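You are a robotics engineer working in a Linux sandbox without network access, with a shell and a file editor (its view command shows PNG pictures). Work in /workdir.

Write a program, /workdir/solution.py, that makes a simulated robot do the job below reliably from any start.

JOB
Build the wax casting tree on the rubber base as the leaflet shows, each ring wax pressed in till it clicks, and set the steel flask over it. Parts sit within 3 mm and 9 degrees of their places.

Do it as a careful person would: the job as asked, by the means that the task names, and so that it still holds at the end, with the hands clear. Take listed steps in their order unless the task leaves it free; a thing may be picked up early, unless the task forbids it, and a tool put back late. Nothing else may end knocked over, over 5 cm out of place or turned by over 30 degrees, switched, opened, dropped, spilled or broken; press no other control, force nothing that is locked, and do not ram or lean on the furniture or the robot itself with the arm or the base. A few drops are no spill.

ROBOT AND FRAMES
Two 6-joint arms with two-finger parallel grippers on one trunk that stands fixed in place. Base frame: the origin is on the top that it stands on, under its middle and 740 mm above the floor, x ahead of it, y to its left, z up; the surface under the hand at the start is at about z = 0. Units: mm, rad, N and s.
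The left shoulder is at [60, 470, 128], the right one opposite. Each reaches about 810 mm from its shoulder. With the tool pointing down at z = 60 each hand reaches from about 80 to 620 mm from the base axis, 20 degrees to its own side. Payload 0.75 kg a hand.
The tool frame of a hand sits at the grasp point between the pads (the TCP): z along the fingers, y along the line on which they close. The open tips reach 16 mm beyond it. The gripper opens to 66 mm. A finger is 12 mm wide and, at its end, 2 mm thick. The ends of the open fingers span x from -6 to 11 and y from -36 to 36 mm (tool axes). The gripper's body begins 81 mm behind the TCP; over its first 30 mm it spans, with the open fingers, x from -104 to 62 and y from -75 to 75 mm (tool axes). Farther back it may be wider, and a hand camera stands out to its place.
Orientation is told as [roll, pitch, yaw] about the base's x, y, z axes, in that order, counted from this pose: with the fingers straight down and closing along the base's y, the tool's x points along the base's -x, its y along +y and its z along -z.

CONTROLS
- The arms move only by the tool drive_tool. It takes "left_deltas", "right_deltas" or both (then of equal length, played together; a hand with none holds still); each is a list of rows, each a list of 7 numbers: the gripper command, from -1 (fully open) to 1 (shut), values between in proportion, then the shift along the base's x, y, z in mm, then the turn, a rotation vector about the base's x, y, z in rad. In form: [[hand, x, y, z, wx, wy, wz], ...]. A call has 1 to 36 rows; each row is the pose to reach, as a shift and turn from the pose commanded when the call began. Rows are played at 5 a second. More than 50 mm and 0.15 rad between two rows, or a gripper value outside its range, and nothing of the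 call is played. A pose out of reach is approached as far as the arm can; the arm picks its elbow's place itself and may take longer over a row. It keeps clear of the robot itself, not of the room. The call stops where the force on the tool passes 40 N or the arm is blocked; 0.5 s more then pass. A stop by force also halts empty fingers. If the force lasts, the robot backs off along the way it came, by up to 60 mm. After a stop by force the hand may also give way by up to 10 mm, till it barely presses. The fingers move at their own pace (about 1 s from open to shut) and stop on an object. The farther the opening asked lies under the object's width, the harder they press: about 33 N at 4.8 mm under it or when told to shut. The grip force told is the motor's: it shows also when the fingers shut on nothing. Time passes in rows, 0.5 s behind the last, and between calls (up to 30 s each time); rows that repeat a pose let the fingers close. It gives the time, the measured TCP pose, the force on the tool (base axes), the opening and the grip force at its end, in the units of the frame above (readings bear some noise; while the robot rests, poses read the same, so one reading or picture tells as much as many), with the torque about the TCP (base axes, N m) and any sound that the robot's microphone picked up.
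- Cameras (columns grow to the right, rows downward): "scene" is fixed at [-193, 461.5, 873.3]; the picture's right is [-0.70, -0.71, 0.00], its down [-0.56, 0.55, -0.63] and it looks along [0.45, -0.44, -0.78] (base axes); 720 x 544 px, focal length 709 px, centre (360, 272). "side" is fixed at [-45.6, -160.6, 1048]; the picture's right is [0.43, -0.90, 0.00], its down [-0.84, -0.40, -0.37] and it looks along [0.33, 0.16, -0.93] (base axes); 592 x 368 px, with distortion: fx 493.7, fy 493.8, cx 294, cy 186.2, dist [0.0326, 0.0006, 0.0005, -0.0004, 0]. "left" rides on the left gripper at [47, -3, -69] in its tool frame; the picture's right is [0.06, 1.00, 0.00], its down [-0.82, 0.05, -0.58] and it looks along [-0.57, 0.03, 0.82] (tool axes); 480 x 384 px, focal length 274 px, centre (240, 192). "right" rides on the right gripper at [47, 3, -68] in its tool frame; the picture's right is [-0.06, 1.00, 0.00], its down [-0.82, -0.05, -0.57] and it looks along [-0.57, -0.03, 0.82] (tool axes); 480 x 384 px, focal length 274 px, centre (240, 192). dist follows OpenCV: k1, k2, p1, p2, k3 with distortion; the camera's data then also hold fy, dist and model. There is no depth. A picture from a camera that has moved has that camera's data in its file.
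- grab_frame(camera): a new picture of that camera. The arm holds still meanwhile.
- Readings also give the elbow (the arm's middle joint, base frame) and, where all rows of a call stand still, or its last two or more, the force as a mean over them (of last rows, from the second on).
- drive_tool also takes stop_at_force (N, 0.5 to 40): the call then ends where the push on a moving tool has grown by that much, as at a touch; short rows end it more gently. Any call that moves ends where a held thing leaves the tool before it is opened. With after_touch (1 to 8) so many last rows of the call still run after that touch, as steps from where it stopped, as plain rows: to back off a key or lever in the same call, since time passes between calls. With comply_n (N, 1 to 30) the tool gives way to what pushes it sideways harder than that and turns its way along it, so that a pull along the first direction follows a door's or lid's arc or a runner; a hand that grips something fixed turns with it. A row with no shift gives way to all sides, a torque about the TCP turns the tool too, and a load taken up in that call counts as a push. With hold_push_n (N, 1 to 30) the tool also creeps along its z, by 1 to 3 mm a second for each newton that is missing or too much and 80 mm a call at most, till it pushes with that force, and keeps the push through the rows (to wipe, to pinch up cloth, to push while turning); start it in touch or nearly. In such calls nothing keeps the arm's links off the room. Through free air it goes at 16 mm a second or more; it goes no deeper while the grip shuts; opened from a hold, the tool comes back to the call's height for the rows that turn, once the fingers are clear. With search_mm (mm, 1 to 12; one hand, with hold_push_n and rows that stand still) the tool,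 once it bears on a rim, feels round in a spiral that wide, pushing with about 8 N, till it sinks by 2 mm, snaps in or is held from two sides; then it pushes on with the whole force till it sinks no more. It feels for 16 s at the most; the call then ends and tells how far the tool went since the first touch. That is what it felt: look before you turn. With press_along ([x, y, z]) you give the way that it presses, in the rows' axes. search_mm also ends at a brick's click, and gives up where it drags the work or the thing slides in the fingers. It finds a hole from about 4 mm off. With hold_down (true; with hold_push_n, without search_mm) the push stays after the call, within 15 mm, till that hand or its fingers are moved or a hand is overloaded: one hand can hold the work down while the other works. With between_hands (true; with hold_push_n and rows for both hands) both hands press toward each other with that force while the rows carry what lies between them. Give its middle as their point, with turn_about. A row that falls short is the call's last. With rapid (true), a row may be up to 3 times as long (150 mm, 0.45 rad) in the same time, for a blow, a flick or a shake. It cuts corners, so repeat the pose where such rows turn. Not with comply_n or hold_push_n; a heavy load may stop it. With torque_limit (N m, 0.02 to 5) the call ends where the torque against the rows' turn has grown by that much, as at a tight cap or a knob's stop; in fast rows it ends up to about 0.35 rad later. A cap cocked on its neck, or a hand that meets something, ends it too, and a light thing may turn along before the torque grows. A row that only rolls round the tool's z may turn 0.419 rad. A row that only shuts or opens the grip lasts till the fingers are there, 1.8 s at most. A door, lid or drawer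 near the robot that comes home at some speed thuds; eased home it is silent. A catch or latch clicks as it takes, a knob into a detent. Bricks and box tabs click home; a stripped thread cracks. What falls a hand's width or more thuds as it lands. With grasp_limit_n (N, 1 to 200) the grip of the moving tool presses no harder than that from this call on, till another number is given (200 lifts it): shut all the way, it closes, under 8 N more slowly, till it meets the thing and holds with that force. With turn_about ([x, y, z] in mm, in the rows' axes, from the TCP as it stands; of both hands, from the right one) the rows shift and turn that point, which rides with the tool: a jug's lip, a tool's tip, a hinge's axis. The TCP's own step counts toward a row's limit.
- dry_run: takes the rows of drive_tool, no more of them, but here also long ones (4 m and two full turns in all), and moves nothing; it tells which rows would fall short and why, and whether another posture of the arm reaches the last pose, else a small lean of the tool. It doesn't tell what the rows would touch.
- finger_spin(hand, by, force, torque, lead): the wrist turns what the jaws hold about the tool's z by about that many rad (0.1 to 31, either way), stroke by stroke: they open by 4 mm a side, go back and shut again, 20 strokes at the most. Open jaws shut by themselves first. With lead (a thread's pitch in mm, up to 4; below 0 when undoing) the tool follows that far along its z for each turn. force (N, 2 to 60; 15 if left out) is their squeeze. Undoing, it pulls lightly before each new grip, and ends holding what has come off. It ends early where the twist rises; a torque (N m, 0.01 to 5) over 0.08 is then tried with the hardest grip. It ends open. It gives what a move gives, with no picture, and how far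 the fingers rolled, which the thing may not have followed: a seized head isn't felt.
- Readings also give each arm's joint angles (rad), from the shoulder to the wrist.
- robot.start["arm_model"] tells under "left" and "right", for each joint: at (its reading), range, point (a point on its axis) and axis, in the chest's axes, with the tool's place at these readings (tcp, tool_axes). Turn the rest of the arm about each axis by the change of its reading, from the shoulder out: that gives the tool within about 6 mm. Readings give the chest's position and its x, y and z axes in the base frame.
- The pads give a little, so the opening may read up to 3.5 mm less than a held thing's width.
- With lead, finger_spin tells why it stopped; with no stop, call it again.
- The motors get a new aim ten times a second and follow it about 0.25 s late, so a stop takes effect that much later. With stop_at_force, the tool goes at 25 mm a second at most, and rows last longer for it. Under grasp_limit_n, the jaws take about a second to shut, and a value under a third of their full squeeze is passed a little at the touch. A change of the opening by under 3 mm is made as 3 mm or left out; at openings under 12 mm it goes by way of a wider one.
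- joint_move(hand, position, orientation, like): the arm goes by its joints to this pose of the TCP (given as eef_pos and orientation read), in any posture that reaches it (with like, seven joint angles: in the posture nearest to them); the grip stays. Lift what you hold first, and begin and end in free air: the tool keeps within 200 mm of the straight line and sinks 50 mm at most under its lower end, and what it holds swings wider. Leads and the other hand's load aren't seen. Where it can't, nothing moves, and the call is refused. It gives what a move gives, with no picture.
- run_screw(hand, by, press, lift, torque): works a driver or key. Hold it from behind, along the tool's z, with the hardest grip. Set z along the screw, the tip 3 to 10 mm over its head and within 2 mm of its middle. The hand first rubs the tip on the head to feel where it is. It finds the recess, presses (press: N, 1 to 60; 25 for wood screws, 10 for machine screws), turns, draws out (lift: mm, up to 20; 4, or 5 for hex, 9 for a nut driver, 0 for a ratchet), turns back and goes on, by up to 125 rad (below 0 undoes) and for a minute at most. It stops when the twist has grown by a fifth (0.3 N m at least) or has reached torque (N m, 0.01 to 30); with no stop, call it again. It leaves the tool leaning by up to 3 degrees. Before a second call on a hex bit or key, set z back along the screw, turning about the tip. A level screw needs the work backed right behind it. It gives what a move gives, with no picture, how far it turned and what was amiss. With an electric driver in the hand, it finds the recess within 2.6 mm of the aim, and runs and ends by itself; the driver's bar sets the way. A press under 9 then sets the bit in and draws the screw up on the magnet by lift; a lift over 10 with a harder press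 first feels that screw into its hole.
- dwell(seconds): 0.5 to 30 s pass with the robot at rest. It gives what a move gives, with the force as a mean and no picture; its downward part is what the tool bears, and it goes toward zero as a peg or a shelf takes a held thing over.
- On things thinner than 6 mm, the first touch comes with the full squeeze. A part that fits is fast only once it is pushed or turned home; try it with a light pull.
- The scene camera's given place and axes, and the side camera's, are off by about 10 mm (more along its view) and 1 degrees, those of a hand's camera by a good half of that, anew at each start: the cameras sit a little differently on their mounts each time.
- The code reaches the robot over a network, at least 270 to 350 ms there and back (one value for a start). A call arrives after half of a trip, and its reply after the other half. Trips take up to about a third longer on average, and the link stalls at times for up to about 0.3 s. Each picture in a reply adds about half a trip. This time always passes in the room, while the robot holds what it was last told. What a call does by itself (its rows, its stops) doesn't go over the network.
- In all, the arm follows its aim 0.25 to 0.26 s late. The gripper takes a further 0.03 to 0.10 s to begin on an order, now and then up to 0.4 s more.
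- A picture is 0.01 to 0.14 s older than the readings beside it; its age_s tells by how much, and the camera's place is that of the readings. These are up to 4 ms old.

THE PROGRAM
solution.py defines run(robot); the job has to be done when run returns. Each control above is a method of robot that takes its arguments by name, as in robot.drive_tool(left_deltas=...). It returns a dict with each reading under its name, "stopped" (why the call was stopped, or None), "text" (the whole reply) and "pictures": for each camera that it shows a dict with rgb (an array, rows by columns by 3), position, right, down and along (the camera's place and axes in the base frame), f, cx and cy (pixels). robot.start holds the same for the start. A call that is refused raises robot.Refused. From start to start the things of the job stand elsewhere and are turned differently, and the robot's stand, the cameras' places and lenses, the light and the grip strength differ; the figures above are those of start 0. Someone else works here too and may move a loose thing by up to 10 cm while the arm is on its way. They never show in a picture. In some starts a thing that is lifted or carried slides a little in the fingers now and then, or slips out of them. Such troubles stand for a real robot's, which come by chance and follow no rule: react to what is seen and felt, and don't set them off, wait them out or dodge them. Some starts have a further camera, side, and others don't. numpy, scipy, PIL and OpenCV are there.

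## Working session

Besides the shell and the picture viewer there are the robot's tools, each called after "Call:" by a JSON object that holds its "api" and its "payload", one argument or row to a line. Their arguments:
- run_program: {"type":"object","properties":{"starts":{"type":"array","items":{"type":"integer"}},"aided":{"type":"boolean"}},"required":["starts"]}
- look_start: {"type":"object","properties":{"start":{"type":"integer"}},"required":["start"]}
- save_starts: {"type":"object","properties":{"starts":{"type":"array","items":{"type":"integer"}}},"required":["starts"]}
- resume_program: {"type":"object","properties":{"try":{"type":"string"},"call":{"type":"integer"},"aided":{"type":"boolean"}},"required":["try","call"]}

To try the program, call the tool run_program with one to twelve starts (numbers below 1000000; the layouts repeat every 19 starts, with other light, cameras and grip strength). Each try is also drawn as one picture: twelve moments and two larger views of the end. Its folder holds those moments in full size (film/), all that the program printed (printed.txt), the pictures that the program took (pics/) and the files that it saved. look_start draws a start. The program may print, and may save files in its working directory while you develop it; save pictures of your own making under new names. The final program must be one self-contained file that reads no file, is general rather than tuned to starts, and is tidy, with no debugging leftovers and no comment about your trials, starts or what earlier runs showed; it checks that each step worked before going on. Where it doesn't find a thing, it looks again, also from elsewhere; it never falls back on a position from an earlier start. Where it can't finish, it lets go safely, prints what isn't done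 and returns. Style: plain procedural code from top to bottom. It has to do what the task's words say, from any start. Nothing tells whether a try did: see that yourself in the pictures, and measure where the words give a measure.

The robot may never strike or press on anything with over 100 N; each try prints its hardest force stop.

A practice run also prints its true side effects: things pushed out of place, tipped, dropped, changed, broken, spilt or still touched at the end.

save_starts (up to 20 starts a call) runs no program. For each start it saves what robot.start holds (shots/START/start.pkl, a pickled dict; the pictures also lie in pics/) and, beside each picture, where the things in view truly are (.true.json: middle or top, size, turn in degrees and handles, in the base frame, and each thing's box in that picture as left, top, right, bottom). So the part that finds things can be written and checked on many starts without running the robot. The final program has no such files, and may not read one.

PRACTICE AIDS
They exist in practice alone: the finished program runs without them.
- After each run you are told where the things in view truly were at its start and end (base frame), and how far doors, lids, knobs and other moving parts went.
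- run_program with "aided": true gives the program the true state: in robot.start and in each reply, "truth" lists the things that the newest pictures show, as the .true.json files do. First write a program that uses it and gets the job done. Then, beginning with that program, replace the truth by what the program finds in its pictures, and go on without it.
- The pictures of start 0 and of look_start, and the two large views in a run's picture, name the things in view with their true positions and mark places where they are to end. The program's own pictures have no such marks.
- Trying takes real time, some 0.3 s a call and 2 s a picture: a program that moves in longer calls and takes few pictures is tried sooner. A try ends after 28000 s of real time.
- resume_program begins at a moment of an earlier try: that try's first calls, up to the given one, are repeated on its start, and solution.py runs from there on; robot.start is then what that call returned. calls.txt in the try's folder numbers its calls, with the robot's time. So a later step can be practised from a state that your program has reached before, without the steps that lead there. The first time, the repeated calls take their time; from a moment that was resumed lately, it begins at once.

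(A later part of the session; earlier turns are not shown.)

```bash
cd /workdir && sed -n 960,1420p solution.py
```

```text
        move(arm, [joints_for(arm, view_pose(arm, *PARKED))])
    understand(pics)
    middle = np.mean([t.T[:2, 3] for t in world.things], 0)
    world.astray = [new_thing(*key, on_table(*middle)) for key, count in missing().items() for _ in range(count)]
    world.things += world.astray
    world.base = part('base', 'black')


# ---------------------------------------------------------------- keeping clear

# Gripper rail, camera, bracket and wrist in the hand's frame, as lowest and highest corner.
HAND_BOXES = np.array([[(-34, -75, -127), (26, 75, -96)], [(26, -25, -135), (59, 25, -79)],
                       [(-108, -30, -165), (-30, 30, -116)], [(-35, -40, -245), (35, 40, -127)]], float)


def other(arm):
    return world.arms[arm is world.arms[0]]


def cloud_of(things):
    return np.concatenate([apply(place(t), t.shape.cloud) for t in things])


def obstacles(arm):
    """Points on everything but what the arm holds, and on the other hand."""
    hand = np.concatenate([box(*corners.T.ravel())[::9, 0] for corners in HAND_BOXES])
    return np.r_[cloud_of(all_but(*world.astray, *load(arm)) + tree()), apply(other(arm).T, hand)]


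def outside(margins):
    """The distance from a box, given how far a point lies beyond it along each axis."""
    return norm(np.maximum(margins, 0)) + np.minimum(margins.max(-1), 0)


def elbow_room(arm, hand):
    """How far the upper arm and the wrist stay inside the table's edge, beyond which a wall may stand."""
    q = joints(arm, hand @ inv(TIPS)) - arm.errors[:6]
    outward = max(arm.side * UPPER_ARM[2] * np.sin(q[1]) * np.sin(q[0]),
                  arm.side * (apply(hand, [-40, 0, -140]) - arm.shoulder)[1] + 30)
    return 90 - outward


def finger_room(points, opening):
    """How far the fingers stay from these points of the hand's frame."""
    x, y, z = points.T
    y = abs(y) - opening / 2
    x0, x1, y0, y1 = (np.interp(-z, [-s[4] for s in FINGER], [s[k] for s in FINGER]) for k in range(4))
    margins = np.c_[np.maximum(x0 - x, x - x1), np.maximum(y0 - y, y - y1), np.maximum(z, -96 - z)]
    return outside(margins).min(initial=99)


def clearance(arm, hand, opening, points):
    """The room left around the fingers, and around the rest of the hand and the forearm."""
    origins = chain(arm, joints(arm, hand @ inv(TIPS)))[0]
    elbow, forearm = origins[2], origins[3] - origins[2]
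    tall = points[points[:, 2] > origins[3, 2] - 110] - elbow
    body = norm(tall - np.outer(np.clip(tall @ forearm / FOREARM ** 2, 0, 1), forearm)).min(initial=99) - 45
    body = min(body, 10 + 4 * (elbow_room(arm, hand) - 10))
    local = apply(inv(hand), points)
    local = local[(abs(local - [-25, 0, -110]) < [125, 115, 160]).all(1)]
    for low, high in HAND_BOXES:
        body = min(body, outside(np.maximum(low - local, local - high)).min(initial=99),
                   hand[2, 3] + np.minimum(hand[2, :3] * low, hand[2, :3] * high).sum(),
                   world.back_wall - hand[0, 3] - np.maximum(hand[0, :3] * low, hand[0, :3] * high).sum())
    for T in world.bumps:  # where a hand was stopped on its way, something unseen may stand
        body = min(body, 11 + norm(diff(hand, T) * [1, 1, 1, 150, 150, 150]) / 6)
    return finger_room(local, opening), body


def raised(arm, hand, height, inward=0.):
    """The pose at another height, moved toward or away from the shoulder as far as the arm needs."""
    toward = np.r_[arm.shoulder[:2] - hand[:2, 3], 0]
    poses = [shift(*toward / norm(toward) * (inward + d) + (height - hand[2, 3]) * UP) @ hand
             for d in sorted(range(-160, 130, 5), key=abs)]
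    return next((T for T in poses if joint_room(arm, T) > -.02 and elbow_room(arm, T) > 13), poses[0])


def route_room(arm, poses, points, near):
    """The room for the hand and its load, step by step on the way through these poses."""
    carried = apply(inv(arm.T), cloud_of(load(arm)))[::5] if load(arm) else np.zeros((1, 3))
    rooms = []
    for q in subdivide(np.array([joints_for(arm, T) for T in poses]), .09):
        hand = true_hand(arm, chain(arm, np.clip(q, JOINT_LOW, JOINT_HIGH))[2])
        cargo = apply(hand, carried)
        rooms.append(min(25, cargo[:, 2].min(), near.query(cargo, distance_upper_bound=25)[0].min(),
                         *clearance(arm, hand, arm.opening, points)))
        if rooms[-1] < min(rooms[0], 0):
            break
    return rooms


def climb(arm, hand, height):
    return [hand] + [raised(arm, hand, z) for z in np.linspace(hand[2, 3], max(height, hand[2, 3]), 4)[1:]]


def travel(arm, goal):
    """Goes up, across as low as is safe, and down to the goal."""
    points, lowest = obstacles(arm), max(min(arm.T[2, 3], goal[2, 3]), 55)
    near, routes, safe = cKDTree(points), [], lowest
    if apart(arm.T, goal) > 80:  # high enough for loose things, wherever someone may have put them
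        line = np.linspace(arm.T[:2, 3], goal[:2, 3])
        hanging = arm.T[2, 3] - cloud_of(load(arm))[:, 2].min() if load(arm) else 0
        safe = max([lowest] + [cloud_of([t])[:, 2].max() + hanging + 20 for t in world.things
                               if t.rest and norm(line - t.T[:2, 3]).min() < t.shape.radius + 170])
    heights = [*np.arange(safe, 330, 30), *np.arange(safe - 20, lowest, -30)]
    for inward, height in [(d, h) for d in (0, 60, -60, 140) for h in heights]:
        up, down = climb(arm, arm.T, height), climb(arm, goal, height)
        across = [up[-1], *[raised(arm, T, T[2, 3], inward) for T in (up[-1], down[-1]) if inward], down[-1]]
        room = min(route_room(arm, across, points, near))
        for rooms in [route_room(arm, leg, points, near) for leg in (up, down) if room > 0]:
            if min(rooms) < min(rooms[0] - 3, 8):
                room = min(room, *rooms)
        routes.append((room, up + across + down[::-1]))
        if room > 21:
            break
    room, poses = max(routes, key=first)
    if room < 2:
        raise NoWay('there is no clear way for the arm')
    pin_aim(arm)
    arm.way_out = UP
    poses = [T for T, before in zip(poses[1:-1], poses) if norm(diff(T, before)) > .01] + [goal]
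    try:
        move(arm, [aim_for(arm, T) for T in poses], 30 if load(arm) else 42)
    except Trouble:
        world.bumps += [] if has_lost_hold(arm) else [arm.T, goal]
        raise


def steer(arm, goal, step=6., free=True):
    """Moves the hand straight to the goal, leading each joint by the lag that it has in that direction."""
    way = diff(goal, arm.T)
    count = int(max(norm(way[:3]) / step, norm(way[3:]) / .06)) + 1
    path = np.array([joints_for(arm, nudge(arm.T, way * k / count)) for k in range(count + 1)])
    if abs(np.diff(path, axis=0)).max() > .5:
        raise Trouble('the arm cannot follow a straight line there')
    rising = .5 + np.clip((path[-1] - path[0]) / .003, -.5, .5)
    share = np.array([1 - rising, rising])
    move(arm, np.r_[path, path[-1:]] - (share * lags(arm, path[-1])).sum(0))
    if free and arm.force[2] < PRESSING:
        arm.lag += .35 * share * np.clip(joints(arm, arm.read) - path[-1], -.02, .02)


def settle_at(arm, goal, tolerance=1., tries=3, **how):
    """Steers again till the hand is near enough, or touches something."""
    for _ in range(tries):
        steer(arm, goal, **how)
        if norm(diff(arm.T, goal) * [1, 1, .6, 30, 30, 30]) < tolerance or arm.force[2] > PRESSING:
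            break


def park(arm):
    if norm(arm.T[:3, 3] - view_pose(arm, *PARKED)[:3, 3]) > 40:
        travel(arm, view_pose(arm, *PARKED))


def visit(arm, goal):
    """Brings the hand to a pose, with the other arm out of the way."""
    park(other(arm))
    travel(arm, goal)


# ---------------------------------------------------------------- planning

TILTS = (0, .25, -.25, .5, -.5)
ROUND = np.arange(12) * PI / 6
RINGS = ('blue', 'green', 'purple')
# The turns after which each kind of thing is the same as before.
SYMMETRIES = dict(rod=QUARTERS, runner=QUARTERS, flask=[turn(z=a) for a in ROUND],
                  spacer=[turn(z=a) @ flip for a in ROUND for flip in (shift(), shift(z=34) @ turn(x=PI))],
                  **{kind: QUARTERS[::2] for kind in RINGS})
SOCKETS = [(0, BRANCH), (BRANCH, 0), (-BRANCH, 0), (0, -BRANCH)]  # from the back to the front


def fan(point, yaws, tilts, width, depth=0., cost=0.):
    """Grasps about a point of a thing: the hand's pose in the thing's frame, the width, and a price."""
    return [Record(T=point @ turn(z=yaw) @ turn(y=tilt) @ DOWN @ shift(z=depth), width=width, cost=cost, skew=shift())
            for yaw in yaws for tilt in tilts]


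def grasps(kind):
    """What lies flat is taken at half a right angle, so that the opposite lean stands it up."""
    square, across, steep = ROUND[::3], ROUND[3::6], (1.25, PI / 2, 1.9)
    if kind == 'rod':
        return (fan(shift(z=33), square, TILTS, 8.) + fan(shift(z=33), square, [.785], 8., -1)
                + fan(shift(z=38), square, steep, 8., 1.5))
    if kind == 'runner':
        found = [g for tilt in TILTS for g in fan(shift(z=2.2 + 5 * abs(tilt)), square + PI / 4, [tilt], 23.4)]
        for socket in [quarter @ shift(BRANCH, 0, 6) for quarter in QUARTERS]:
            found += fan(socket, ROUND[[0, 1, 5, 6, 7, 11]], TILTS + (.8, -.8), 10.2, 2.5, 14)
            found += fan(socket @ turn(x=PI), (0, PI), (.95, -.95), 10.2, 1, 14)
            found += fan(socket @ turn(x=PI), (0, PI), (0, .5, -.5, 1.5, -1.5, 2, -2), 10.2, 2.5, 40)
        return found
    if kind == 'spacer':
        return [g for end in SYMMETRIES[kind][:2] for z in (20, 26)
                for g in fan(end @ shift(z=z), ROUND, TILTS + (.785,), 17.8, 3, (z - 20) / 3)
                ] + fan(shift(z=17), ROUND, [PI / 2], 17.8, 6)
    if kind == 'flask':
        return [g for bearing in ROUND for g in fan(turn(z=bearing) @ shift(0, 43.7, 102), (0, PI), TILTS, 2.7)]
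    found = fan(shift(z=-3.7), across, TILTS, 21.3, 1) + fan(shift(z=-3.7), across, (.65, .785), 21.3, 0, 2)
    found += fan(shift(z=-3), across, [.95], 21.3, .6, 2)
    for roll in (0, .4, -.4):
        price = 2 + 5 * abs(roll)
        found += fan(turn(y=roll) @ shift(z=3), across, [2.15], 21.3, .6, price)
        found += fan(turn(y=roll + PI) @ shift(z=-3.7), across, [.785], 21.3, 0, price)
        for side in (roll, roll + PI):
            found += fan(turn(y=side), across, steep, 21.3, 1.4, price)
            found += fan(turn(y=side) @ shift(x=9.2), across, [PI / 2], 4.8, 1.8, price + 12)
    height, width = dict(blue=(3.5, 7.2), green=(2, 9.8), purple=(5, 14))[kind]
    return found + fan(shift(z=height), (0, PI), TILTS, width)


def odd_grasps(kind):
    """More ways to take a fallen ring, wherever stem and head leave room: across it, or by its wall, faces or head."""
    angles, cloud = np.arange(24) * PI / 12, SHAPES[kind].cloud
    found = [] if kind == 'blue' else fan(shift(z=10), (0, PI), angles, dict(green=9.8, purple=14)[kind], 4.5, 12)
    for spin in [turn(y=roll) for roll in angles]:
        found += fan(spin @ shift(z=9.5), (0, PI), (0, .4, -.4), 7.2, 5.5, 10)
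        for depth, price in ((1.9, 10), (0, 15)):
            found += fan(spin, [PI / 2], angles, 21.3, .5 + .8 * depth, price + 6 * abs(spin[2, 0]))
            found += fan(spin @ shift(x=9.2), ROUND[3::6], angles[abs(np.sin(angles)) > .7], 4.8, depth, price + 10)
    ends = cloud[norm(cloud[:, ::2]) > 11]
    return [grasp for grasp in found if finger_room(apply(inv(grasp.T), ends), grasp.width) > -.4]


def skewed(kind, square):
    """These grasps of a ring, with the fingers also set at it askew; it turns to them as they close."""
    found = [amended(grasp, T=grasp.T @ turn(x, 0, z), skew=turn(x, 0, z), cost=grasp.cost + 20 * np.hypot(x, z))
             for grasp in square for x in TILTS[:5 if grasp.width < 8 else 3]
             for z in TILTS[:5 if 5 < grasp.width < 15 else 1]]
    return [grasp for grasp in found if finger_room(apply(inv(grasp.T), SHAPES[kind].cloud), grasp.width + 8) > 0]


def stem_hidden(thing, T, camera):
    """How far its band, and the rod, hide a plain ring's stem from a camera. The stem is the only sign of its roll."""
    if thing.kind != 'blue':
        return np.zeros(2)
    stem = thing.shape.centres[thing.shape.centres[:, 2] < -COLLAR - 1]
    sights = np.linspace(stem, apply(inv(T), camera[:3, 3]), 120)
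    by_band = ((abs(sights[..., 1]) < 3.6) & (norm(sights[..., ::2]) < 10.6)).any(0).mean()
    past_rod = cKDTree(apply(T, sights.mean(1))).query(cloud_of([part('rod', 'red')]))[0].min()
    return np.clip([by_band ** 2, 2 - past_rod / 3], 0, 1)


def pose_cost(arm, hand, opening, points, rise, slack=0.):
    """How awkward a pose of the hand is; infinite where it is out of reach or would touch something."""
    lean = np.arccos(np.clip(-hand[2, 2], -1, 1))
    if lean > 1 + .15 * slack or hand[2, 3] + slack < abs(hand[2, :2]) @ [4.9, opening / 2]:
        return np.inf
    room = min(joint_room(arm, hand), joint_room(arm, shift(z=rise) @ hand)) + .04 * slack
    if room < .03 or elbow_room(arm, shift(z=rise) @ hand) < 8 - 6 * slack:
        return np.inf
    by_fingers, by_body = np.add(clearance(arm, hand, opening, points), [2.3 * slack, 6 * slack])
    if by_fingers < .8 or by_body < 10:
        return np.inf
    stretch = max(0, .85 - joints(arm, hand @ inv(TIPS))[2])
    return .4 / room + 25 * stretch + 16 / (by_fingers + 1) + 40 / by_body + 5 * lean - hand[2, 0] + 8 * abs(hand[2, 1])


def cost_of(way):
    return way.cost


def surroundings(spot, *ignored):
    """Points on the things around a spot, thinned out with distance."""
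    points = cloud_of(all_but(*ignored))
    return np.r_[points[norm(points[:, :2] - spot) < 70], points[::7]]


def options(thing, poses, margin, rise, slack=0., more_grasps=()):
    """The ways in which an arm can hold a thing at one of the poses, the least awkward first."""
    points, found = surroundings(poses[0][:2, 3], thing), []
    for grasp in [*grasps(thing.kind), *more_grasps]:
        for arm in world.arms:
            cost, k = min((pose_cost(arm, T @ grasp.T, grasp.width + margin, points, rise, slack), k)
                          for k, T in enumerate(poses))
            if cost < np.inf:
                found.append(Record(cost=cost + grasp.cost, arm=arm, grasp=grasp, thing=thing, goal=poses[k],
                                    opening=grasp.width + margin, entry=UP, exit=UP, rest=None))
    return sorted(found, key=cost_of)


def ways_to_take(thing, slack):
    """The options for picking a thing up, each with the sides from which the hand comes and to which it leaves."""
    def free(way, side, opening):
        return all(pose_cost(way.arm, shift(*s * side) @ thing.T @ way.grasp.T, opening, points, 0, slack) < np.inf
                   for s in ((8, 20, 35) if thing.rest else (4, 9, 15, 24, 35)))

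    points, body, found = surroundings(thing.T[:2, 3], thing), cloud_of([thing]), []
    odd = odd_grasps(thing.kind) if thing.kind in RINGS and (not thing.rest or thing.rest == 'lying' and slack) else []
    ways = options(thing, [thing.T], 12 - 4 * slack, 35, slack, odd if thing.rest else skewed(thing.kind, odd))
    failed = thing.tried[1:] if thing.rest else thing.tried
    for way in ways:
        way.cost += 7 * sum(norm(diff(T, way.grasp.T) * [1, 1, 1, 15, 15, 15]) < 8 for T in failed)
    ways.sort(key=cost_of)
    if thing.rest:
        return [way for way in ways if free(way, UP, way.opening)]
    near = cKDTree(points)
    exits = sorted(((sum(near.query(body + s * side)[0].min() < 2.5 for s in range(8, 60, 4)) + 1 - side[2], side)
                    for side in np.r_[[UP], .6 * circle(12) + .8 * UP, .8 * circle(12) + .6 * UP]), key=first)
    for way in ways[:40]:
        way.entry = -(thing.T @ way.grasp.T)[:3, 2]
        snags, way.exit = next((row for row in exits[:12] if free(way, row[1], way.grasp.width)), (np.inf, UP))
        way.cost = 3 * way.cost + 8 * snags + 30 * (1 - way.entry[2])
        if way.cost < np.inf and free(way, way.entry, way.opening):
            found.append(way)
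    return sorted(found, key=cost_of)


def swivel_cost(ring, angle):
    """The price of putting a ring in turned, to be set square later. Amid the green ones, room for that is scarce."""
    return 25 * min(abs(angle), PI if ring.kind == 'purple' else .25)


def ways_to_mount(thing, seat, rise, slack):
    """The options for holding a thing as it goes into its seat."""
    found = []
    for swivel in (0, .15, -.15, PI / 2) if slack and thing.kind in RINGS else [0]:
        for way in options(thing, [seat @ turn(z=swivel) @ S for S in SYMMETRIES[thing.kind]], 0, rise, slack):
            square = way.goal @ turn(z=-swivel if swivel < 1 else 0)
            hidden = stem_hidden(thing, square, square @ way.grasp.T @ way.arm.camera)
            blind = 200 if way.grasp.width < 15 else 60  # held by its faces, a ring rolls easily
            way.cost += swivel_cost(thing, swivel) + hidden @ [blind, 70]
            if way.grasp.cost < 10:
                found.append(way)
    return sorted(found, key=cost_of)


def free_spots(thing, *ends):
    """Spots of the table with room for a thing, those nearest to the given poses first."""
    spots = grid(20, 480, -400, 400, 20)
    room = cKDTree(cloud_of(all_but(thing))[:, :2]).query(spots)[0] - min(thing.shape.radius, 46)
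    detour = sum(norm(spots - T[:2, 3]) ** 2 for T in ends) ** .5 + 4 * np.maximum(45 - room, 0)
    if thing.kind == 'flask':  # tall, and so kept away from the work
        work = cKDTree([t.T[:2, 3] for t in all_but(thing) if t.rest] + [world.base.T[:2, 3]])
        detour += 4 * np.maximum(240 - work.query(spots)[0], 0)
    return spots[room > 16][np.argsort(detour[room > 16])]


def good_rests(kind):
    """The ways to leave a thing on the table, as (name, pose) with each of its like sides up."""
    found = {}
    for rest, (lie, _) in RESTS[kind].items():
        if rest == ('lying' if kind in RINGS + ('rod',) else 'upright'):
            found.update({tuple((lie @ S)[2].round(2)): (rest, lie @ S) for S in SYMMETRIES[kind]})
    return list(found.values())


def best_way(ways, T, points):
    """Of these ways to hold a thing, the one that suits the pose T best, with the cost of both."""
    return min(((w.cost + pose_cost(w.arm, T @ w.grasp.T, w.grasp.width + 12, points, 35), w) for w in ways), key=first)


def plan_relay(takes, mounts):
    """Where to set a thing down so that it can be taken again, by either arm, in a way that mounts it."""
    thing, plans = takes[0].thing, []
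    reach = 560 + 44 * (thing.kind == 'flask')
    for rest, lie in good_rests(thing.kind):
        now, later = ([w for w in ways if (lie @ w.grasp.T)[2, 2] < -.54][:30] for ways in (takes, mounts))
        spots = [spot for spot in free_spots(thing, thing.T, world.base.T)
                 if all(any(norm(spot - w.arm.shoulder[:2]) < reach for w in ways) for ways in (now, later))]
        for spot in spots[:12] + spots[12:200:8]:
            points = surroundings(spot, thing)
            for T in [on_table(*spot, yaw) @ lie for yaw in ROUND]:
                price = best_way(later, T, points)[0]
                if price < min(map(cost_of, plans), default=np.inf):
                    cost, way = best_way(now, T, points)
                    plans.append(amended(way, cost=cost + price, goal=T, rest=rest))
    return plans


def plan_move(things, seat, rise):
    """The best next move for one of these things: to the seat, to a resting pose, or else just into the open."""
    plans = [Record(cost=np.inf)]
    for slack in (0, .5, 1):
        choices = [(ways_to_take(thing, slack), ways_to_mount(thing, seat, rise, slack)) for thing in things]
        for takes, mounts in choices:
            for take in takes:
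                take.cost += 30 * slack
                plans += [amended(take, cost=take.cost + way.cost, goal=seat) for way in mounts
                          if way.arm is take.arm and np.array_equal(way.grasp.T, take.grasp.T)]
                if take.thing.rest in (None, 'inverted'):
                    plans.append(amended(take, cost=take.cost + 40, goal=None))
        for takes, mounts in choices:
            if takes and mounts and min(map(cost_of, plans)) > takes[0].cost + mounts[0].cost + 16:
                plans += plan_relay(takes, mounts)
        if min(map(cost_of, plans)) < 50 + 30 * slack:
            break
    return min(plans, key=cost_of)


def plan_step(things, seat, rise):
    """The best next move toward mounting one of these things; that may be to set the flask out of the way."""
    plan, flask = plan_move(things, seat, rise), part('flask', 'steel')
    if plan.cost > 50 and things[0] is not flask:
        world.things = all_but(flask)
        in_the_way = plan_move(things, seat, rise).cost < plan.cost - 20
        world.things.append(flask)
        for way in ways_to_take(flask, .5)[:1] if in_the_way else []:
            return amended(way, goal=None)
    if plan.cost == np.inf:
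        mark_astray(things[0])  # a new look may show it otherwise
        raise Trouble(f'neither arm can bring the {title(things[0])} to its place')
    return plan


def plan_twist(ring, goal):
    """How to turn a mounted ring toward the goal: the way to hold it, its like side, and the angle that remains."""
    points = surroundings(goal[:2, 3], ring)
    for slack, share in ((.5, 1), (1, 1), (.5, .6), (1, .6), (1, .3)):
        found = []
        for way in options(ring, [place(ring)], 10, 35, slack):
            for S in SYMMETRIES[ring.kind]:
                twist = diff(goal @ S, place(ring))
                hands = [nudge(place(ring), twist * s) @ way.grasp.T for s in (0, share / 2, share)]
                if abs(twist[5]) < 2.1 and np.ptp([joints_for(way.arm, hand) for hand in hands], axis=0).max() < 2.4:
                    cost = max(pose_cost(way.arm, hand, way.opening - 5, points, 35, slack) for hand in hands)
                    if cost < np.inf:
                        found.append((way.cost + cost + abs(twist[5]), way, S, (1 - share) * twist[5]))
        if found:
            return min(found, key=first)[1:]
    raise Trouble(f'neither arm can straighten the {title(ring)}')


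def choose_front():
    """Turns the base's frame by quarters till a leaning hand comes at the tree most easily from its -y side."""
    def cost(arm, T):
        return min(pose_cost(arm, T @ shift(z=90) @ turn(z=-PI / 2) @ turn(y=.85) @ DOWN, 22, points, 20), 99)

    def effort(T):
        greens = min(sum(cost(arm, T @ shift(*socket)) for socket in SOCKETS)
                     + .005 * sum(norm(t.T[:3, 3] - arm.shoulder) for t in loose('green', 'green'))
                     for arm in world.arms)
        return greens + min(cost(arm, T @ Q) for arm in world.arms for Q in QUARTERS[1::2])

    base, points = world.base, surroundings(world.base.T[:2, 3], *tree())
    base.T = min((base.T @ Q for Q in QUARTERS), key=effort)


# ---------------------------------------------------------------- watching

def free_sight(pic):
    """The part of a picture that the fingers and their load leave free."""
    hiding = fingers(pic) + [(t.shape, pic.hand @ inv(pic.arm.T) @ place(t), t.colour) for t in load(pic.arm)]
    return cv2.erode((render(pic, hiding) == 0).astype(np.uint8), np.ones((5, 5)), borderValue=0)


def find_opening(pic, frames, edge, spread):
    """Near these frames, the pose at which an edge is darkest inside and brightest outside, with that contrast."""
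    spots = [shift(*spot) for spot in grid(-spread, spread, -spread, spread, .25)]
    poses = (np.array(frames)[:, None] @ spots).reshape(-1, 4, 4)
    sides = [project(pic, edge * (1 + d / norm(edge).min()) @ poses[:, :3, :3].swapaxes(1, 2) + poses[:, None, :3, 3])
             for d in (-.55, .55)]
    shown = np.minimum(*[sample(free_sight(pic), pixels, cv2.INTER_NEAREST) for pixels in sides])
    inner, outer = (sample(pic.rgb[..., 0].astype(np.float32), pixels) for pixels in sides)
    merit = (np.tanh(3 * (outer - inner) / (outer + inner + 10)) * shown).mean(1)
    best = poses[merit.argmax()]
    near = (merit > .9 * merit.max()) & (abs(poses - best).max((1, 2)) < 1) & (poses[:, :3, 0] @ best[:3, 0] > .9)
    if not near.any():
        return best, 0.
    offset = np.average([diff(T, best) for T in poses[near]], 0, merit[near] - .9 * merit.max())
    return nudge(best, offset), merit.max()
```

```bash
cd /workdir && sed -n 1420,1880p solution.py
```

```text
    return nudge(best, offset), merit.max()


def find_hole(pic):
    """Turns the base's frame till its square hole lies on the dark square in the picture; tells whether that shows."""
    base, side = world.base, np.c_[np.full(9, 4.3), np.linspace(-3.6, 3.6, 9), np.zeros(9)]
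    frames = [base.T @ shift(z=22) @ turn(z=yaw) for yaw in np.radians(np.arange(-55, 56))]
    hole, contrast = find_opening(pic, frames, np.concatenate([apply(Q, side) for Q in QUARTERS]), 1.5)
    if contrast > .3:
        base.T = base.T @ turn(z=(yaw_of(inv(base.T) @ hole) + PI / 4) % (PI / 2) - PI / 4)
    return contrast > .3


def find_socket(pic, frame, spread):
    return find_opening(pic, [frame], 2.1 * circle(24), spread)


def refit_rod(pic, rod):
    """The mounted rod leans in its hole; the dark socket in its top shows which way."""
    if any(t.kind in RINGS for t in load(rod)):
        return True
    plumb = place(rod.owner) @ rod.seat
    top, contrast = find_socket(pic, plumb @ shift(z=76), 4.5)
    x, y, _ = apply(inv(plumb), top[:3, 3]) / 76
    if contrast > .5:
        rod.T = rod.seat @ turn(-y, x)
    return contrast > .5


def cover(pic, thing):
    """The share of a thing's visible pixels that have its colour."""
    drawn = render(pic, [(thing.shape, place(thing), thing.colour)] + neighbours(pic, [thing])) == 1
    return (pic.masks[thing.colour][drawn] > .3).sum() / max(drawn.sum(), 100) if thing.colour in pic.masks else 0


def play_of(thing):
    """The larger moves that a mounted thing can make: a runner tips toward a socket, and a loose ring swivels."""
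    if thing.kind == 'runner':
        return [Q @ shift(10 + 8 * a) @ turn(y=a) @ shift(-10) @ inv(Q) for Q in QUARTERS for a in (.1, .2)]
    return [turn(z=a) for a in np.arange(-1.4, 1.5, .4) if thing.kind in RINGS and thing.clicks < 1]


def follow_turn(thing, play):
    """A runner that stands turned by more than its play tells that the round base has been turned."""
    yaw = yaw_of(thing.T)
    if thing.kind == 'runner' and thing.owner is world.base and abs(yaw) > play:
        world.base.T, thing.T = world.base.T @ turn(z=yaw), turn(z=-yaw) @ thing.T


def refit(pic, thing, slide=0):
    """Updates a resting or mounted thing from a picture; tells whether it shows there, or None if it is hidden."""
    swivel = 1e-4 if thing.kind in ('base', 'flask', 'spacer') and thing.rest != 'lying' else .1
    reaches = (20, 14, 10, 6, 4, 2) if slide and thing.kind == 'flask' else (8, 6, 4, 2)
    if thing.rest:
        rock = dict(purple=(.01, .14), rod=(.03, .03)).get(thing.kind, (.01, .01))
        anchor = settled(thing) if slide else pose(settled(thing)[:3, :3], thing.T[:3, 3])
        prior = trust([*((6, 6, 1.5) if slide else (2, 2, .8)), *rock, swivel], upright(anchor))
    elif thing.owner is None:
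        anchor, prior = thing.T, trust([2, 2, 1, .05, .05, .05])
    elif thing.kind == 'rod':
        return refit_rod(pic, thing)
    else:
        play = .7 if thing.kind == 'spacer' else 2
        anchor = place(thing.owner) @ thing.seat @ turn(z=yaw_of(thing.T))
        prior = trust([play, play, play / 2, .05, .05, swivel])
    if slide and thing is world.base and load(thing):  # the tree shows better than the base under it
        result = fit(pic, [thing], prior, 0, (3, 2), anchor, fit(pic, tree(), prior, slide, reaches, anchor).T)
    else:
        result = max((fit(pic, [thing], prior, s, reaches, anchor) for s in {slide, 0}), key=lambda r: r.score)
    if thing.owner and result.score < .9:
        rivals = [fit(pic, [thing], prior, slide, reaches, anchor @ T, anchor @ T) for T in play_of(thing)]
        result = max([result] + [r for r in rivals if r.score > result.score + .05], key=lambda r: r.score)
    if result.length * norm(result.T[:3, 3] - pic.T[:3, 3]) / pic.f < min(1.6 * thing.shape.radius, 55):
        return None
    unsure = thing.owner and thing.kind in RINGS and thing.clicks < 1 and result.score < .75
    if unsure and mismatch(pic, thing, result.T) > .12:
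        return False
    if result.score < .55:
        return bool(cover(pic, thing) > .8)
    put(thing, result.T, thing.owner)
    if result.score > .75:
        follow_turn(thing, .15)
    return True


def mismatch(pic, thing, T):
    """The pixels that belie a pose of a thing, against its own: its colour beside it, and other colours within it."""
    items, coloured = [(thing.shape, T, thing.colour)] + neighbours(pic, [thing]), pic.masks[thing.colour] > .5
    labels, blobs = render(pic, items), cv2.connectedComponents(grow(coloured, 5))[1]
    alike = np.array([False] + [colour == thing.colour for _, _, colour in items])[labels]
    beside = coloured & (grow(alike, 5) == 0) & np.isin(blobs, blobs[labels == 1])
    within = ~coloured & (pic.luma > 45) & (grow(labels != 1, 5) == 0)
    return (beside.sum() + within.sum()) / ((labels == 1).sum() + 100)


def refit_held(pic, thing):
    """Updates where a thing sits between the fingers, even if it has slid; tells whether it shows there."""
    def judged(result):
        result.wrong = mismatch(pic, thing, result.T) if ring else 0.
        result.merit = result.score * (result.length > 60) - 2 * result.wrong - .1 * norm(diff(result.T, before)[3:])
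        return result

    before, ring = place(thing), thing.kind in RINGS
    roll = np.r_[0, 0, 0, before[:3, 1]] * .15 * (ring and stem_hidden(thing, before, pic.T).max() < .7)
    firm, slack = (np.linalg.inv(np.linalg.inv(trust(play, pic.hand, before)) + np.outer(roll, roll))
                   for play in ([1.5, .4, 1, .04, .06, .04], [7, 1, 5, .15, .3, .15]))
    result = judged(fit(pic, [thing], firm, 0, (8, 5, 3, 2), pic.hand @ thing.gripped))
    moved = diff(result.T, pic.hand @ thing.gripped)
    strained = moved @ firm @ moved > 6
    if strained or result.score < .72 or result.wrong > .02:
        steps = ring * (10 if result.wrong > .09 else 4)
        starts = [before @ turn(y=.3 * k) for k in range(-steps, steps + 1)]
        slid = max((judged(fit(pic, [thing], slack, slide, (18, 14, 10, 8, 5, 3, 2)[0 if slide else 3:], T, T))
                    for slide in (0, 40) for T in starts), key=lambda r: r.merit)
        plain = not ring or slid.wrong < .8 * result.wrong - .003
        if slid.length > 60 and slid.score > result.score + (-.03 if strained else .08 if plain else .25):
            result, thing.gripped = slid, inv(pic.hand) @ slid.T
    if result.score < .45 or result.length < 60:
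        return result.length < 60 or cover(pic, thing) > .5
    put(thing, result.T, pic.arm)
    if roll.any():
        thing.gripped = thing.gripped @ turn(y=diff(inv(thing.gripped) @ thing.T, shift())[4])
    return True


def mark_astray(*things):
    world.astray += [t for t in things if not any(t is u for u in world.astray)]


def lineage(thing):
    """A thing with all that it is mounted on, the lowest first."""
    return lineage(thing.owner) + [thing] if hasattr(thing, 'kind') else []


def watch(arm, thing=None, slide=0):
    """Looks at what the hand holds, and at a thing with all that it is mounted on."""
    pic, rod = look(arm), part('rod', 'red')
    if rod.owner is world.base and any(t.kind == 'runner' for t in lineage(thing)):
        refit_rod(pic, rod)
    for held in load(arm):
        if not refit_held(pic, held):
            raise Trouble(f'the {title(held)} does not show in the fingers')
    unseen = [t for t in lineage(thing) if refit(pic, t, slide if t.owner is None else slide // 3) is False]
    if unseen and unseen[-1] is thing:
        mark_astray(*unseen)
        raise Trouble(f'the {title(thing)} does not show where it was')
    return pic


def find_tree_turn(pic):
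    """After the base was moved: the turn at which the parts on it fit the picture best."""
    base, found = world.base, []
    for T in [base.T @ turn(z=yaw) for yaw in np.arange(-PI / 2, PI / 2, .1)]:
        base.T = T
        result = fit(pic, load(base), trust([2, 2, 1, .02, .02, .05]))
        found.append((result.score, T @ turn(z=diff(result.T, place(load(base)[0]))[5])))
    base.T = max(found, key=first)[1]


# ---------------------------------------------------------------- searching

def come_to_rest(thing):
    """Names the way in which a loose thing rests; one that is propped on something gets no name."""
    thing.T = shift(z=-cloud_of([thing])[:, 2].min(initial=0)) @ thing.T  # nothing lies lower than the table
    heights, thing.rest = cloud_of([thing])[:, 2], None
    for rest, (lie, _) in RESTS[thing.kind].items():
        T = min((thing.T @ S for S in SYMMETRIES[thing.kind]), key=lambda T: norm(T[2, :3] - lie[2, :3]).round(3))
        guess, resting = new_thing(thing.kind, thing.colour, T, rest), apply(lie, thing.shape.cloud)[:, 2]
        if (norm(T[2, :3] - lie[2, :3]) < .8 and abs(np.ptp(heights) - np.ptp(resting)) < 3.4
                and abs(heights.mean() - resting.mean()) < 3.5
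                and (rest != 'racked' or holder_of(guess)) and apart(T, world.base.T) > 52):
            thing.T, thing.rest = settled(guess), rest
            return


def pictures_from(views):
    """Takes a picture from each of the poses to which there is a clear way, noting how the tree stands in it."""
    for arm, view in views:
        if min(clearance(arm, view, 66, surroundings(view[:2, 3], *load(arm), *world.astray))) < 14:
            continue
        try:
            visit(arm, view)
        except NoWay:
            continue
        if not load(arm) and arm.opening < 60:
            set_opening(arm, 66)
        pic = look(arm)
        pic.shown = [t for t in tree() if apart(view, world.base.T) < 170 and refit(pic, t, 6 if t.owner else 25)]
        yield pic


def check_surroundings(T):
    """Looks whether the loose things around a pose still lie where they did, as one may have been put in the way."""
    unseen = [t for t in world.things if t.rest not in (None, 'racked') and apart(t.T, T) < 140 + 1.5 * t.shape.radius]
    views = [(arm, view_pose(arm, *view)) for arm in world.arms for view in VIEWS]
    limit = sorted(apart(view, T) for _, view in views)[7]
    for pic in pictures_from([(arm, view) for arm, view in views if apart(view, T) < limit]):
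        unseen = [t for t in unseen if not refit(pic, t, 12)]
        if not unseen:
            break
    mark_astray(*unseen)


def views_around(point, count, hiding=()):
    """Poses from which one hand sees a point from near by, past these things, and from sides as different as can be."""
    arm, views = min(world.arms, key=lambda a: norm(a.shoulder - point) + .1 * norm(a.T[:3, 3] - point)), []
    points = surroundings(point[:2], *load(arm))
    for grasp in fan(shift(*point), ROUND, (0, .35, -.7), 0):
        for distance in (60, 90, 120, 150):
            hand = grasp.T @ shift(z=-distance)
            if hand[2, 3] > 75 and joint_room(arm, hand) > .05 and min(clearance(arm, hand, 66, points)) > 22:
                views.append((hand, apply(hand, arm.camera[:3, 3]) - point))
                break
    if hiding:
        near = cKDTree(cloud_of(hiding))
        gaps = [near.query(point + np.linspace(.1 * sight, sight))[0].min() for _, sight in views]
        views = [view for view, gap in zip(views, gaps) if gap >= min(12, np.median(gaps))]
    chosen = sorted(views, key=lambda view: norm(diff(view[0], arm.T)[3:]))[:1]
    while 0 < len(chosen) < count:
        chosen.append(min(views, key=lambda v: max(v[1] @ c[1] / norm(c[1]) for c in chosen) / norm(v[1])))
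    return [(arm, hand) for hand, _ in chosen]


def stray_pixels(pic, thing):
    """Where a picture shows a thing's colour and no other known thing accounts for it."""
    known = all_but(thing, *world.astray)
    labels = render(pic, [(t.shape, place(t), t.colour) for t in known])
    alike = np.isin(labels, [k + 1 for k, t in enumerate(known) if t.colour == thing.colour or t.kind == 'leaflet'])
    stray = (pic.masks[thing.colour] > .5) & (grow(alike, 7) == 0)
    return cv2.morphologyEx(stray.astype(np.uint8), cv2.MORPH_OPEN, np.ones((2, 2)))


def fit_views(pics, thing):
    """Fits a thing's whole pose to several pictures; tells how well it explains them."""
    prior = trust([6, 6, 6, .25, .25, .25])
    for reaches in ((7, 5), (4, 3), (2,)):
        fits = [fit(pic, [thing], prior, 0, reaches) for pic in pics]
        pull = sum((f.info + prior / 9) @ diff(f.T, thing.T) for f in fits)
        thing.T = nudge(thing.T, np.linalg.solve(sum(f.info + prior / 9 for f in fits), pull))
    drawn = np.array([render(pic, [(thing.shape, thing.T, thing.colour)] + neighbours(pic, [thing])) == 1
                      for pic in pics])
    right = (drawn & [pic.masks[thing.colour] > .5 for pic in pics]).sum()
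    overlap = right / ((drawn | [pic.stray for pic in pics]).sum() + 1)
    return (overlap + sum(f.score * f.length for f in fits) / (sum(f.length for f in fits) + 20)) / 2


def make_out(pics, thing, point):
    """The pose, however it is turned, in which a thing near the point explains the pictures; or None."""
    shape = thing.shape
    for margin in (45, 12):
        rays = []
        for pic in pics:
            middle, distance = project(pic, point), norm(point - pic.T[:3, 3])
            near = norm(np.indices(pic.luma.shape).T.swapaxes(0, 1) - middle[::-1]) * distance / pic.f
            pic.stray = (pic.unexplained > 0) & (near < shape.radius + margin)
            if pic.stray.sum() > 40:
                way = ray(pic, np.argwhere(pic.stray).mean(0)[::-1])
                rays.append((pic, (np.eye(3) - np.outer(way, way) / (way @ way)) * pic.stray.sum() * distance ** 2))
        if len(rays) < 2:
            return None
        point = np.linalg.lstsq(sum(A for _, A in rays), sum(A @ pic.T[:3, 3] for pic, A in rays), rcond=None)[0]
    random = np.random.default_rng(0)
    area = norm(np.cross(shape.quads[:, 2] - shape.quads[:, 0], shape.quads[:, 3] - shape.quads[:, 1]))
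    body = random.choice(shape.centres, 110, p=area / area.sum())
    turns, misfit = Rotation.random(2500, random).as_matrix(), 0
    for pic, _ in rays:
        pixels = project(pic, (body - body.mean(0)) @ turns.swapaxes(1, 2) + point).astype(np.float32)
        seen = random.choice(np.argwhere(pic.stray)[:, ::-1], 40).astype(np.float32)
        gap = cv2.distanceTransform((pic.masks[thing.colour] < .5).astype(np.uint8), cv2.DIST_L2, 3)
        misfit += np.minimum(sample(gap, pixels), 5).mean(1) + np.mean([norm(pixels - s).min(1) for s in seen], 0)
    guesses = []
    for R in turns[np.argsort(misfit)[[*range(12), *range(12, 60, 4)]]]:
        thing.T = pose(R, point - R @ body.mean(0))
        guesses.append((fit_views(pics, thing), thing.T))
    thing.T = max(guesses, key=first)[1]
    merit = fit_views(pics, thing)
    return thing.T if merit > .55 else None


def tell_ends_apart(pics, thing):
    """Only their dark sockets tell which way round a rod or a runner lies."""
    def proof(T):
        return max([np.mean([find_socket(pic, T @ shift(*socket, top), 1.5)[1] for socket in sockets])
                    for pic in pics if apply(inv(T), pic.T[:3, 3])[2] > top + 24] or [.2])

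    top, sockets = (76, [(0, 0)]) if thing.kind == 'rod' else (12, SOCKETS)
    thing.T = max((thing.T, thing.T @ shift(z=top) @ turn(x=PI)), key=proof)


def inspect(thing, point):
    """Looks at a spot from all sides; if the thing lies there, notes how, and tells so."""
    pics, before = [], thing.T
    for pic in pictures_from(views_around(point, 4, load(world.base))):
        pic.unexplained = stray_pixels(pic, thing)
        pics.append(pic)
    if make_out(pics, thing, point) is None:
        thing.T = before
        return False
    if thing.kind in ('rod', 'runner'):
        tell_ends_apart(pics, thing)
    come_to_rest(thing)
    for S in SYMMETRIES[thing.kind] if thing.host else []:
        error = inv(place(thing.host) @ thing.seat) @ thing.T @ S
        if norm(error[:3, 3]) < 4 and error[2, 2] > .98:
            put(thing, thing.T @ S, thing.host)
            thing.clicks *= abs(error[1, 0]) < .25  # a ring that has swivelled is no longer fast
            break
    return True


def recognise_again(pics, thing):
    """Takes over the pose of such a thing if the newest picture shows one that rests free; tells whether it does."""
    world.things = all_but(thing)
    if thing.kind == 'flask':
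        found = [find_flask(pics[-4:], grid(-40, 600, -520, 520, 5))] if len(pics) > 2 else []
    else:
        near = cKDTree(cloud_of(all_but(*world.astray))[:, :2])
        found = [t for t in detect(pics[-1], thing.colour) if t.kind == 'base' or t.merit > .78
                 and t.rest != 'racked' and near.query(cloud_of([t])[:, :2])[0].min() > 6]
    world.things.append(thing)
    found = [t for t in found if t and t.kind == thing.kind]
    if found:
        match = min(found, key=lambda t: apart(t.T, thing.T))
        keep_turn = turn(z=yaw_of(thing.T) - yaw_of(match.T)) if thing.kind == 'base' else shift()
        thing.T, thing.rest = settled(match) @ keep_turn, match.rest
    return bool(found)


def stray_spots(pic, thing):
    """The spots at which a picture shows enough of a thing's colour to be worth a closer look."""
    stray, spots = stray_pixels(pic, thing), []
    count, blobs, _, centres = cv2.connectedComponentsWithStats(grow(stray, 7))
    for k in range(1, count):
        line = [ground(pic, centres[k], z) for z in (15, 45, 75, 100)]
        spot = next((p for p in line if load(world.base) and norm(p[:2] - world.base.T[:2, 3]) < 50), line[0])
        area = stray[blobs == k].sum() * (norm(spot - pic.T[:3, 3]) / pic.f) ** 2
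        if area > .2 * thing.shape.radius ** 2 and -100 < spot[0] < 620 and abs(spot[1]) < 560:
            spots.append(spot)
    return spots


def search(thing):
    """Finds a thing again that is not where it was thought to be: first near by, then all over the table."""
    last, small = apply(place(thing), thing.shape.middle), thing.kind not in ('base', 'flask')
    if thing.owner:
        if any(t is thing for pic in pictures_from(views_around(last, 3)) for t in pic.shown):
            return
        put(thing, place(thing), None)
        mark_astray(*[t for t in load(thing) if t.clicks < 1])
    if small and not thing.rest and apart(thing.T, world.base.T) < 60:
        if thing.host and inspect(thing, last) or inspect(thing, np.r_[last[:2], 15]):
            return
    arm = min(world.arms, key=lambda a: norm(a.T[:2, 3] - last[:2]))
    x, y, _ = last - arm.shoulder
    views = [(arm, view_pose(arm, aside - arm.side * np.arctan2(y, x), np.clip(np.hypot(x, y) + out, 220, 490),
                             180, swivel, .1, 0))
             for aside, out, swivel in ((0, 30, 0), (-.15, -30, 1), (.15, -30, -1), (0, -70, 0))]
    views += [(a, view_pose(a, *view) @ turn(z=swivel))
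              for swivel in (.3, -.3) for a in (arm, other(arm)) for view in VIEWS]
    pics, inspected = [], []
    for pic in pictures_from(views):
        pics = pics[-3:] + [pic]
        if thing.kind not in ('rod', 'runner') and recognise_again(pics, thing):
            if thing is world.base and load(thing):
                find_tree_turn(pic)
            return
        for spot in stray_spots(pic, thing) if small else []:
            if sum(norm(spot - s) < 40 for s in inspected) < 2:
                inspected.append(spot)
                if inspect(thing, spot):
                    return
    raise Trouble(f'the {title(thing)} is nowhere to be seen')


# ---------------------------------------------------------------- handling

# Sideways offsets at which a tight fit is tried, one after another.
PROBES = np.r_[0 * circle(2), .6 * circle(5)[[0, 2, 4, 1, 3]], 0 * circle(1), 1.1 * circle(7)][:, :2]


def lift(arm, height, step=6.):
    steer(arm, shift(z=height) @ arm.T, step, free=False)


def room_for_fingers(pic, way):
    """Updates what lies close to a loose thing from a picture; tells whether the grasp still has room."""
    spot = way.thing.T[:2, 3]
    for thing in all_but(way.thing):
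        if thing.colour and thing.owner is None and norm(cloud_of([thing])[:, :2] - spot).min() < 45:
            refit(pic, thing, 6)
    return clearance(way.arm, way.thing.T @ way.grasp.T, way.opening, surroundings(spot, way.thing))[0] > -2


def take_hold(way):
    """Lowers the fingers around a thing, correcting by sight on the way, and closes them."""
    def hand(distance):
        return shift(*distance * way.entry) @ place(thing) @ grasp.T

    arm, thing, grasp = way.arm, way.thing, way.grasp
    top, world.touched = ((cloud_of([thing]) - hand(0)[:3, 3]) @ way.entry).max(), [thing]
    set_opening(arm, way.opening)
    visit(arm, hand(top + 32))
    arm.way_out = way.entry
    for distance, slide, tolerance in ((top + 11, 25, 2), (4, 0, 1.2), (0, 0, .9)):
        pic = watch(arm, thing, slide)
        if thing.owner is None and not room_for_fingers(pic, way):
            raise Trouble(f'the fingers have no room around the {title(thing)}')
        settle_at(arm, hand(distance), tolerance, free=distance > 0)
        if arm.force[2] > PRESSING if distance else norm(apply(inv(arm.T), hand(0)[:3, 3]) * [1, 0, 1]) > 5:
            steer(arm, hand(top + 15))
            raise Trouble(f'the fingers did not get around the {title(thing)}')
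    frail = thing.kind in RINGS + ('spacer',)  # thin wax cracks in a firm or hasty grip
    for _ in range(4):
        set_opening(arm, 0, grasp_limit_n=7 if frail else 200)
        if arm.opening < grasp.width + 1:
            break
        lift(arm, .7)
    if not -2.5 < arm.opening - grasp.width < 1.5:
        raise Trouble(f'the fingers did not close on the {title(thing)}')
    if frail:
        set_opening(arm, 0, grasp_limit_n=12)
    thing.width = arm.opening


def pick_up(way):
    """Takes a thing, lifts it, and checks that it shows in the fingers."""
    arm, thing = way.arm, way.thing
    thing.tried.append(way.grasp.T)
    take_hold(way)
    offset = diff(inv(arm.T) @ thing.T @ way.grasp.T, np.eye(4)) * [1, 0, 1, 0, 1, 0]  # the fingers centre the rest
    thing.T = thing.gripped = nudge(np.eye(4), offset) @ way.grasp.skew @ inv(way.grasp.T)
    vars(thing).update(owner=arm, host=None, rest=None, clicks=0, presses=0, tried=[])
    arm.way_out = way.exit
    steer(arm, shift(*32 * way.exit / way.exit[2]) @ arm.T, free=False)
    watch(arm)


def let_go(arm, thing, owner):
    """Opens the fingers as far as there is room and draws them straight up, clear of what they held."""
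    points, width = surroundings(arm.T[:2, 3], thing), max(arm.opening, thing.width)
    gaps = np.array([4, 5, 7.5, 10])
    rooms = np.minimum.accumulate([clearance(arm, arm.T, width + gap, points)[0] for gap in gaps])
    set_opening(arm, width + gaps[np.minimum(gaps / 2, rooms + 1.5).argmax()])
    put(thing, place(thing), owner)
    lift(arm, cloud_of(tree() if owner else [thing])[:, 2].max() + 18 - arm.T[2, 3], 4)


def set_down(arm, thing, T):
    """Lowers a held thing to the table in about this pose, and lets go."""
    visit(arm, shift(z=30) @ T @ inv(thing.T))
    refit_held(look(arm), thing)
    settle_at(arm, shift(z=4) @ T @ inv(thing.T), 1.5)
    steer(arm, shift(z=-1) @ T @ inv(thing.T), 3, free=False)
    let_go(arm, thing, None)
    thing.T = T
    come_to_rest(thing)
    if not thing.rest:
        search(thing)


def get_rid_of(arm, thing):
```

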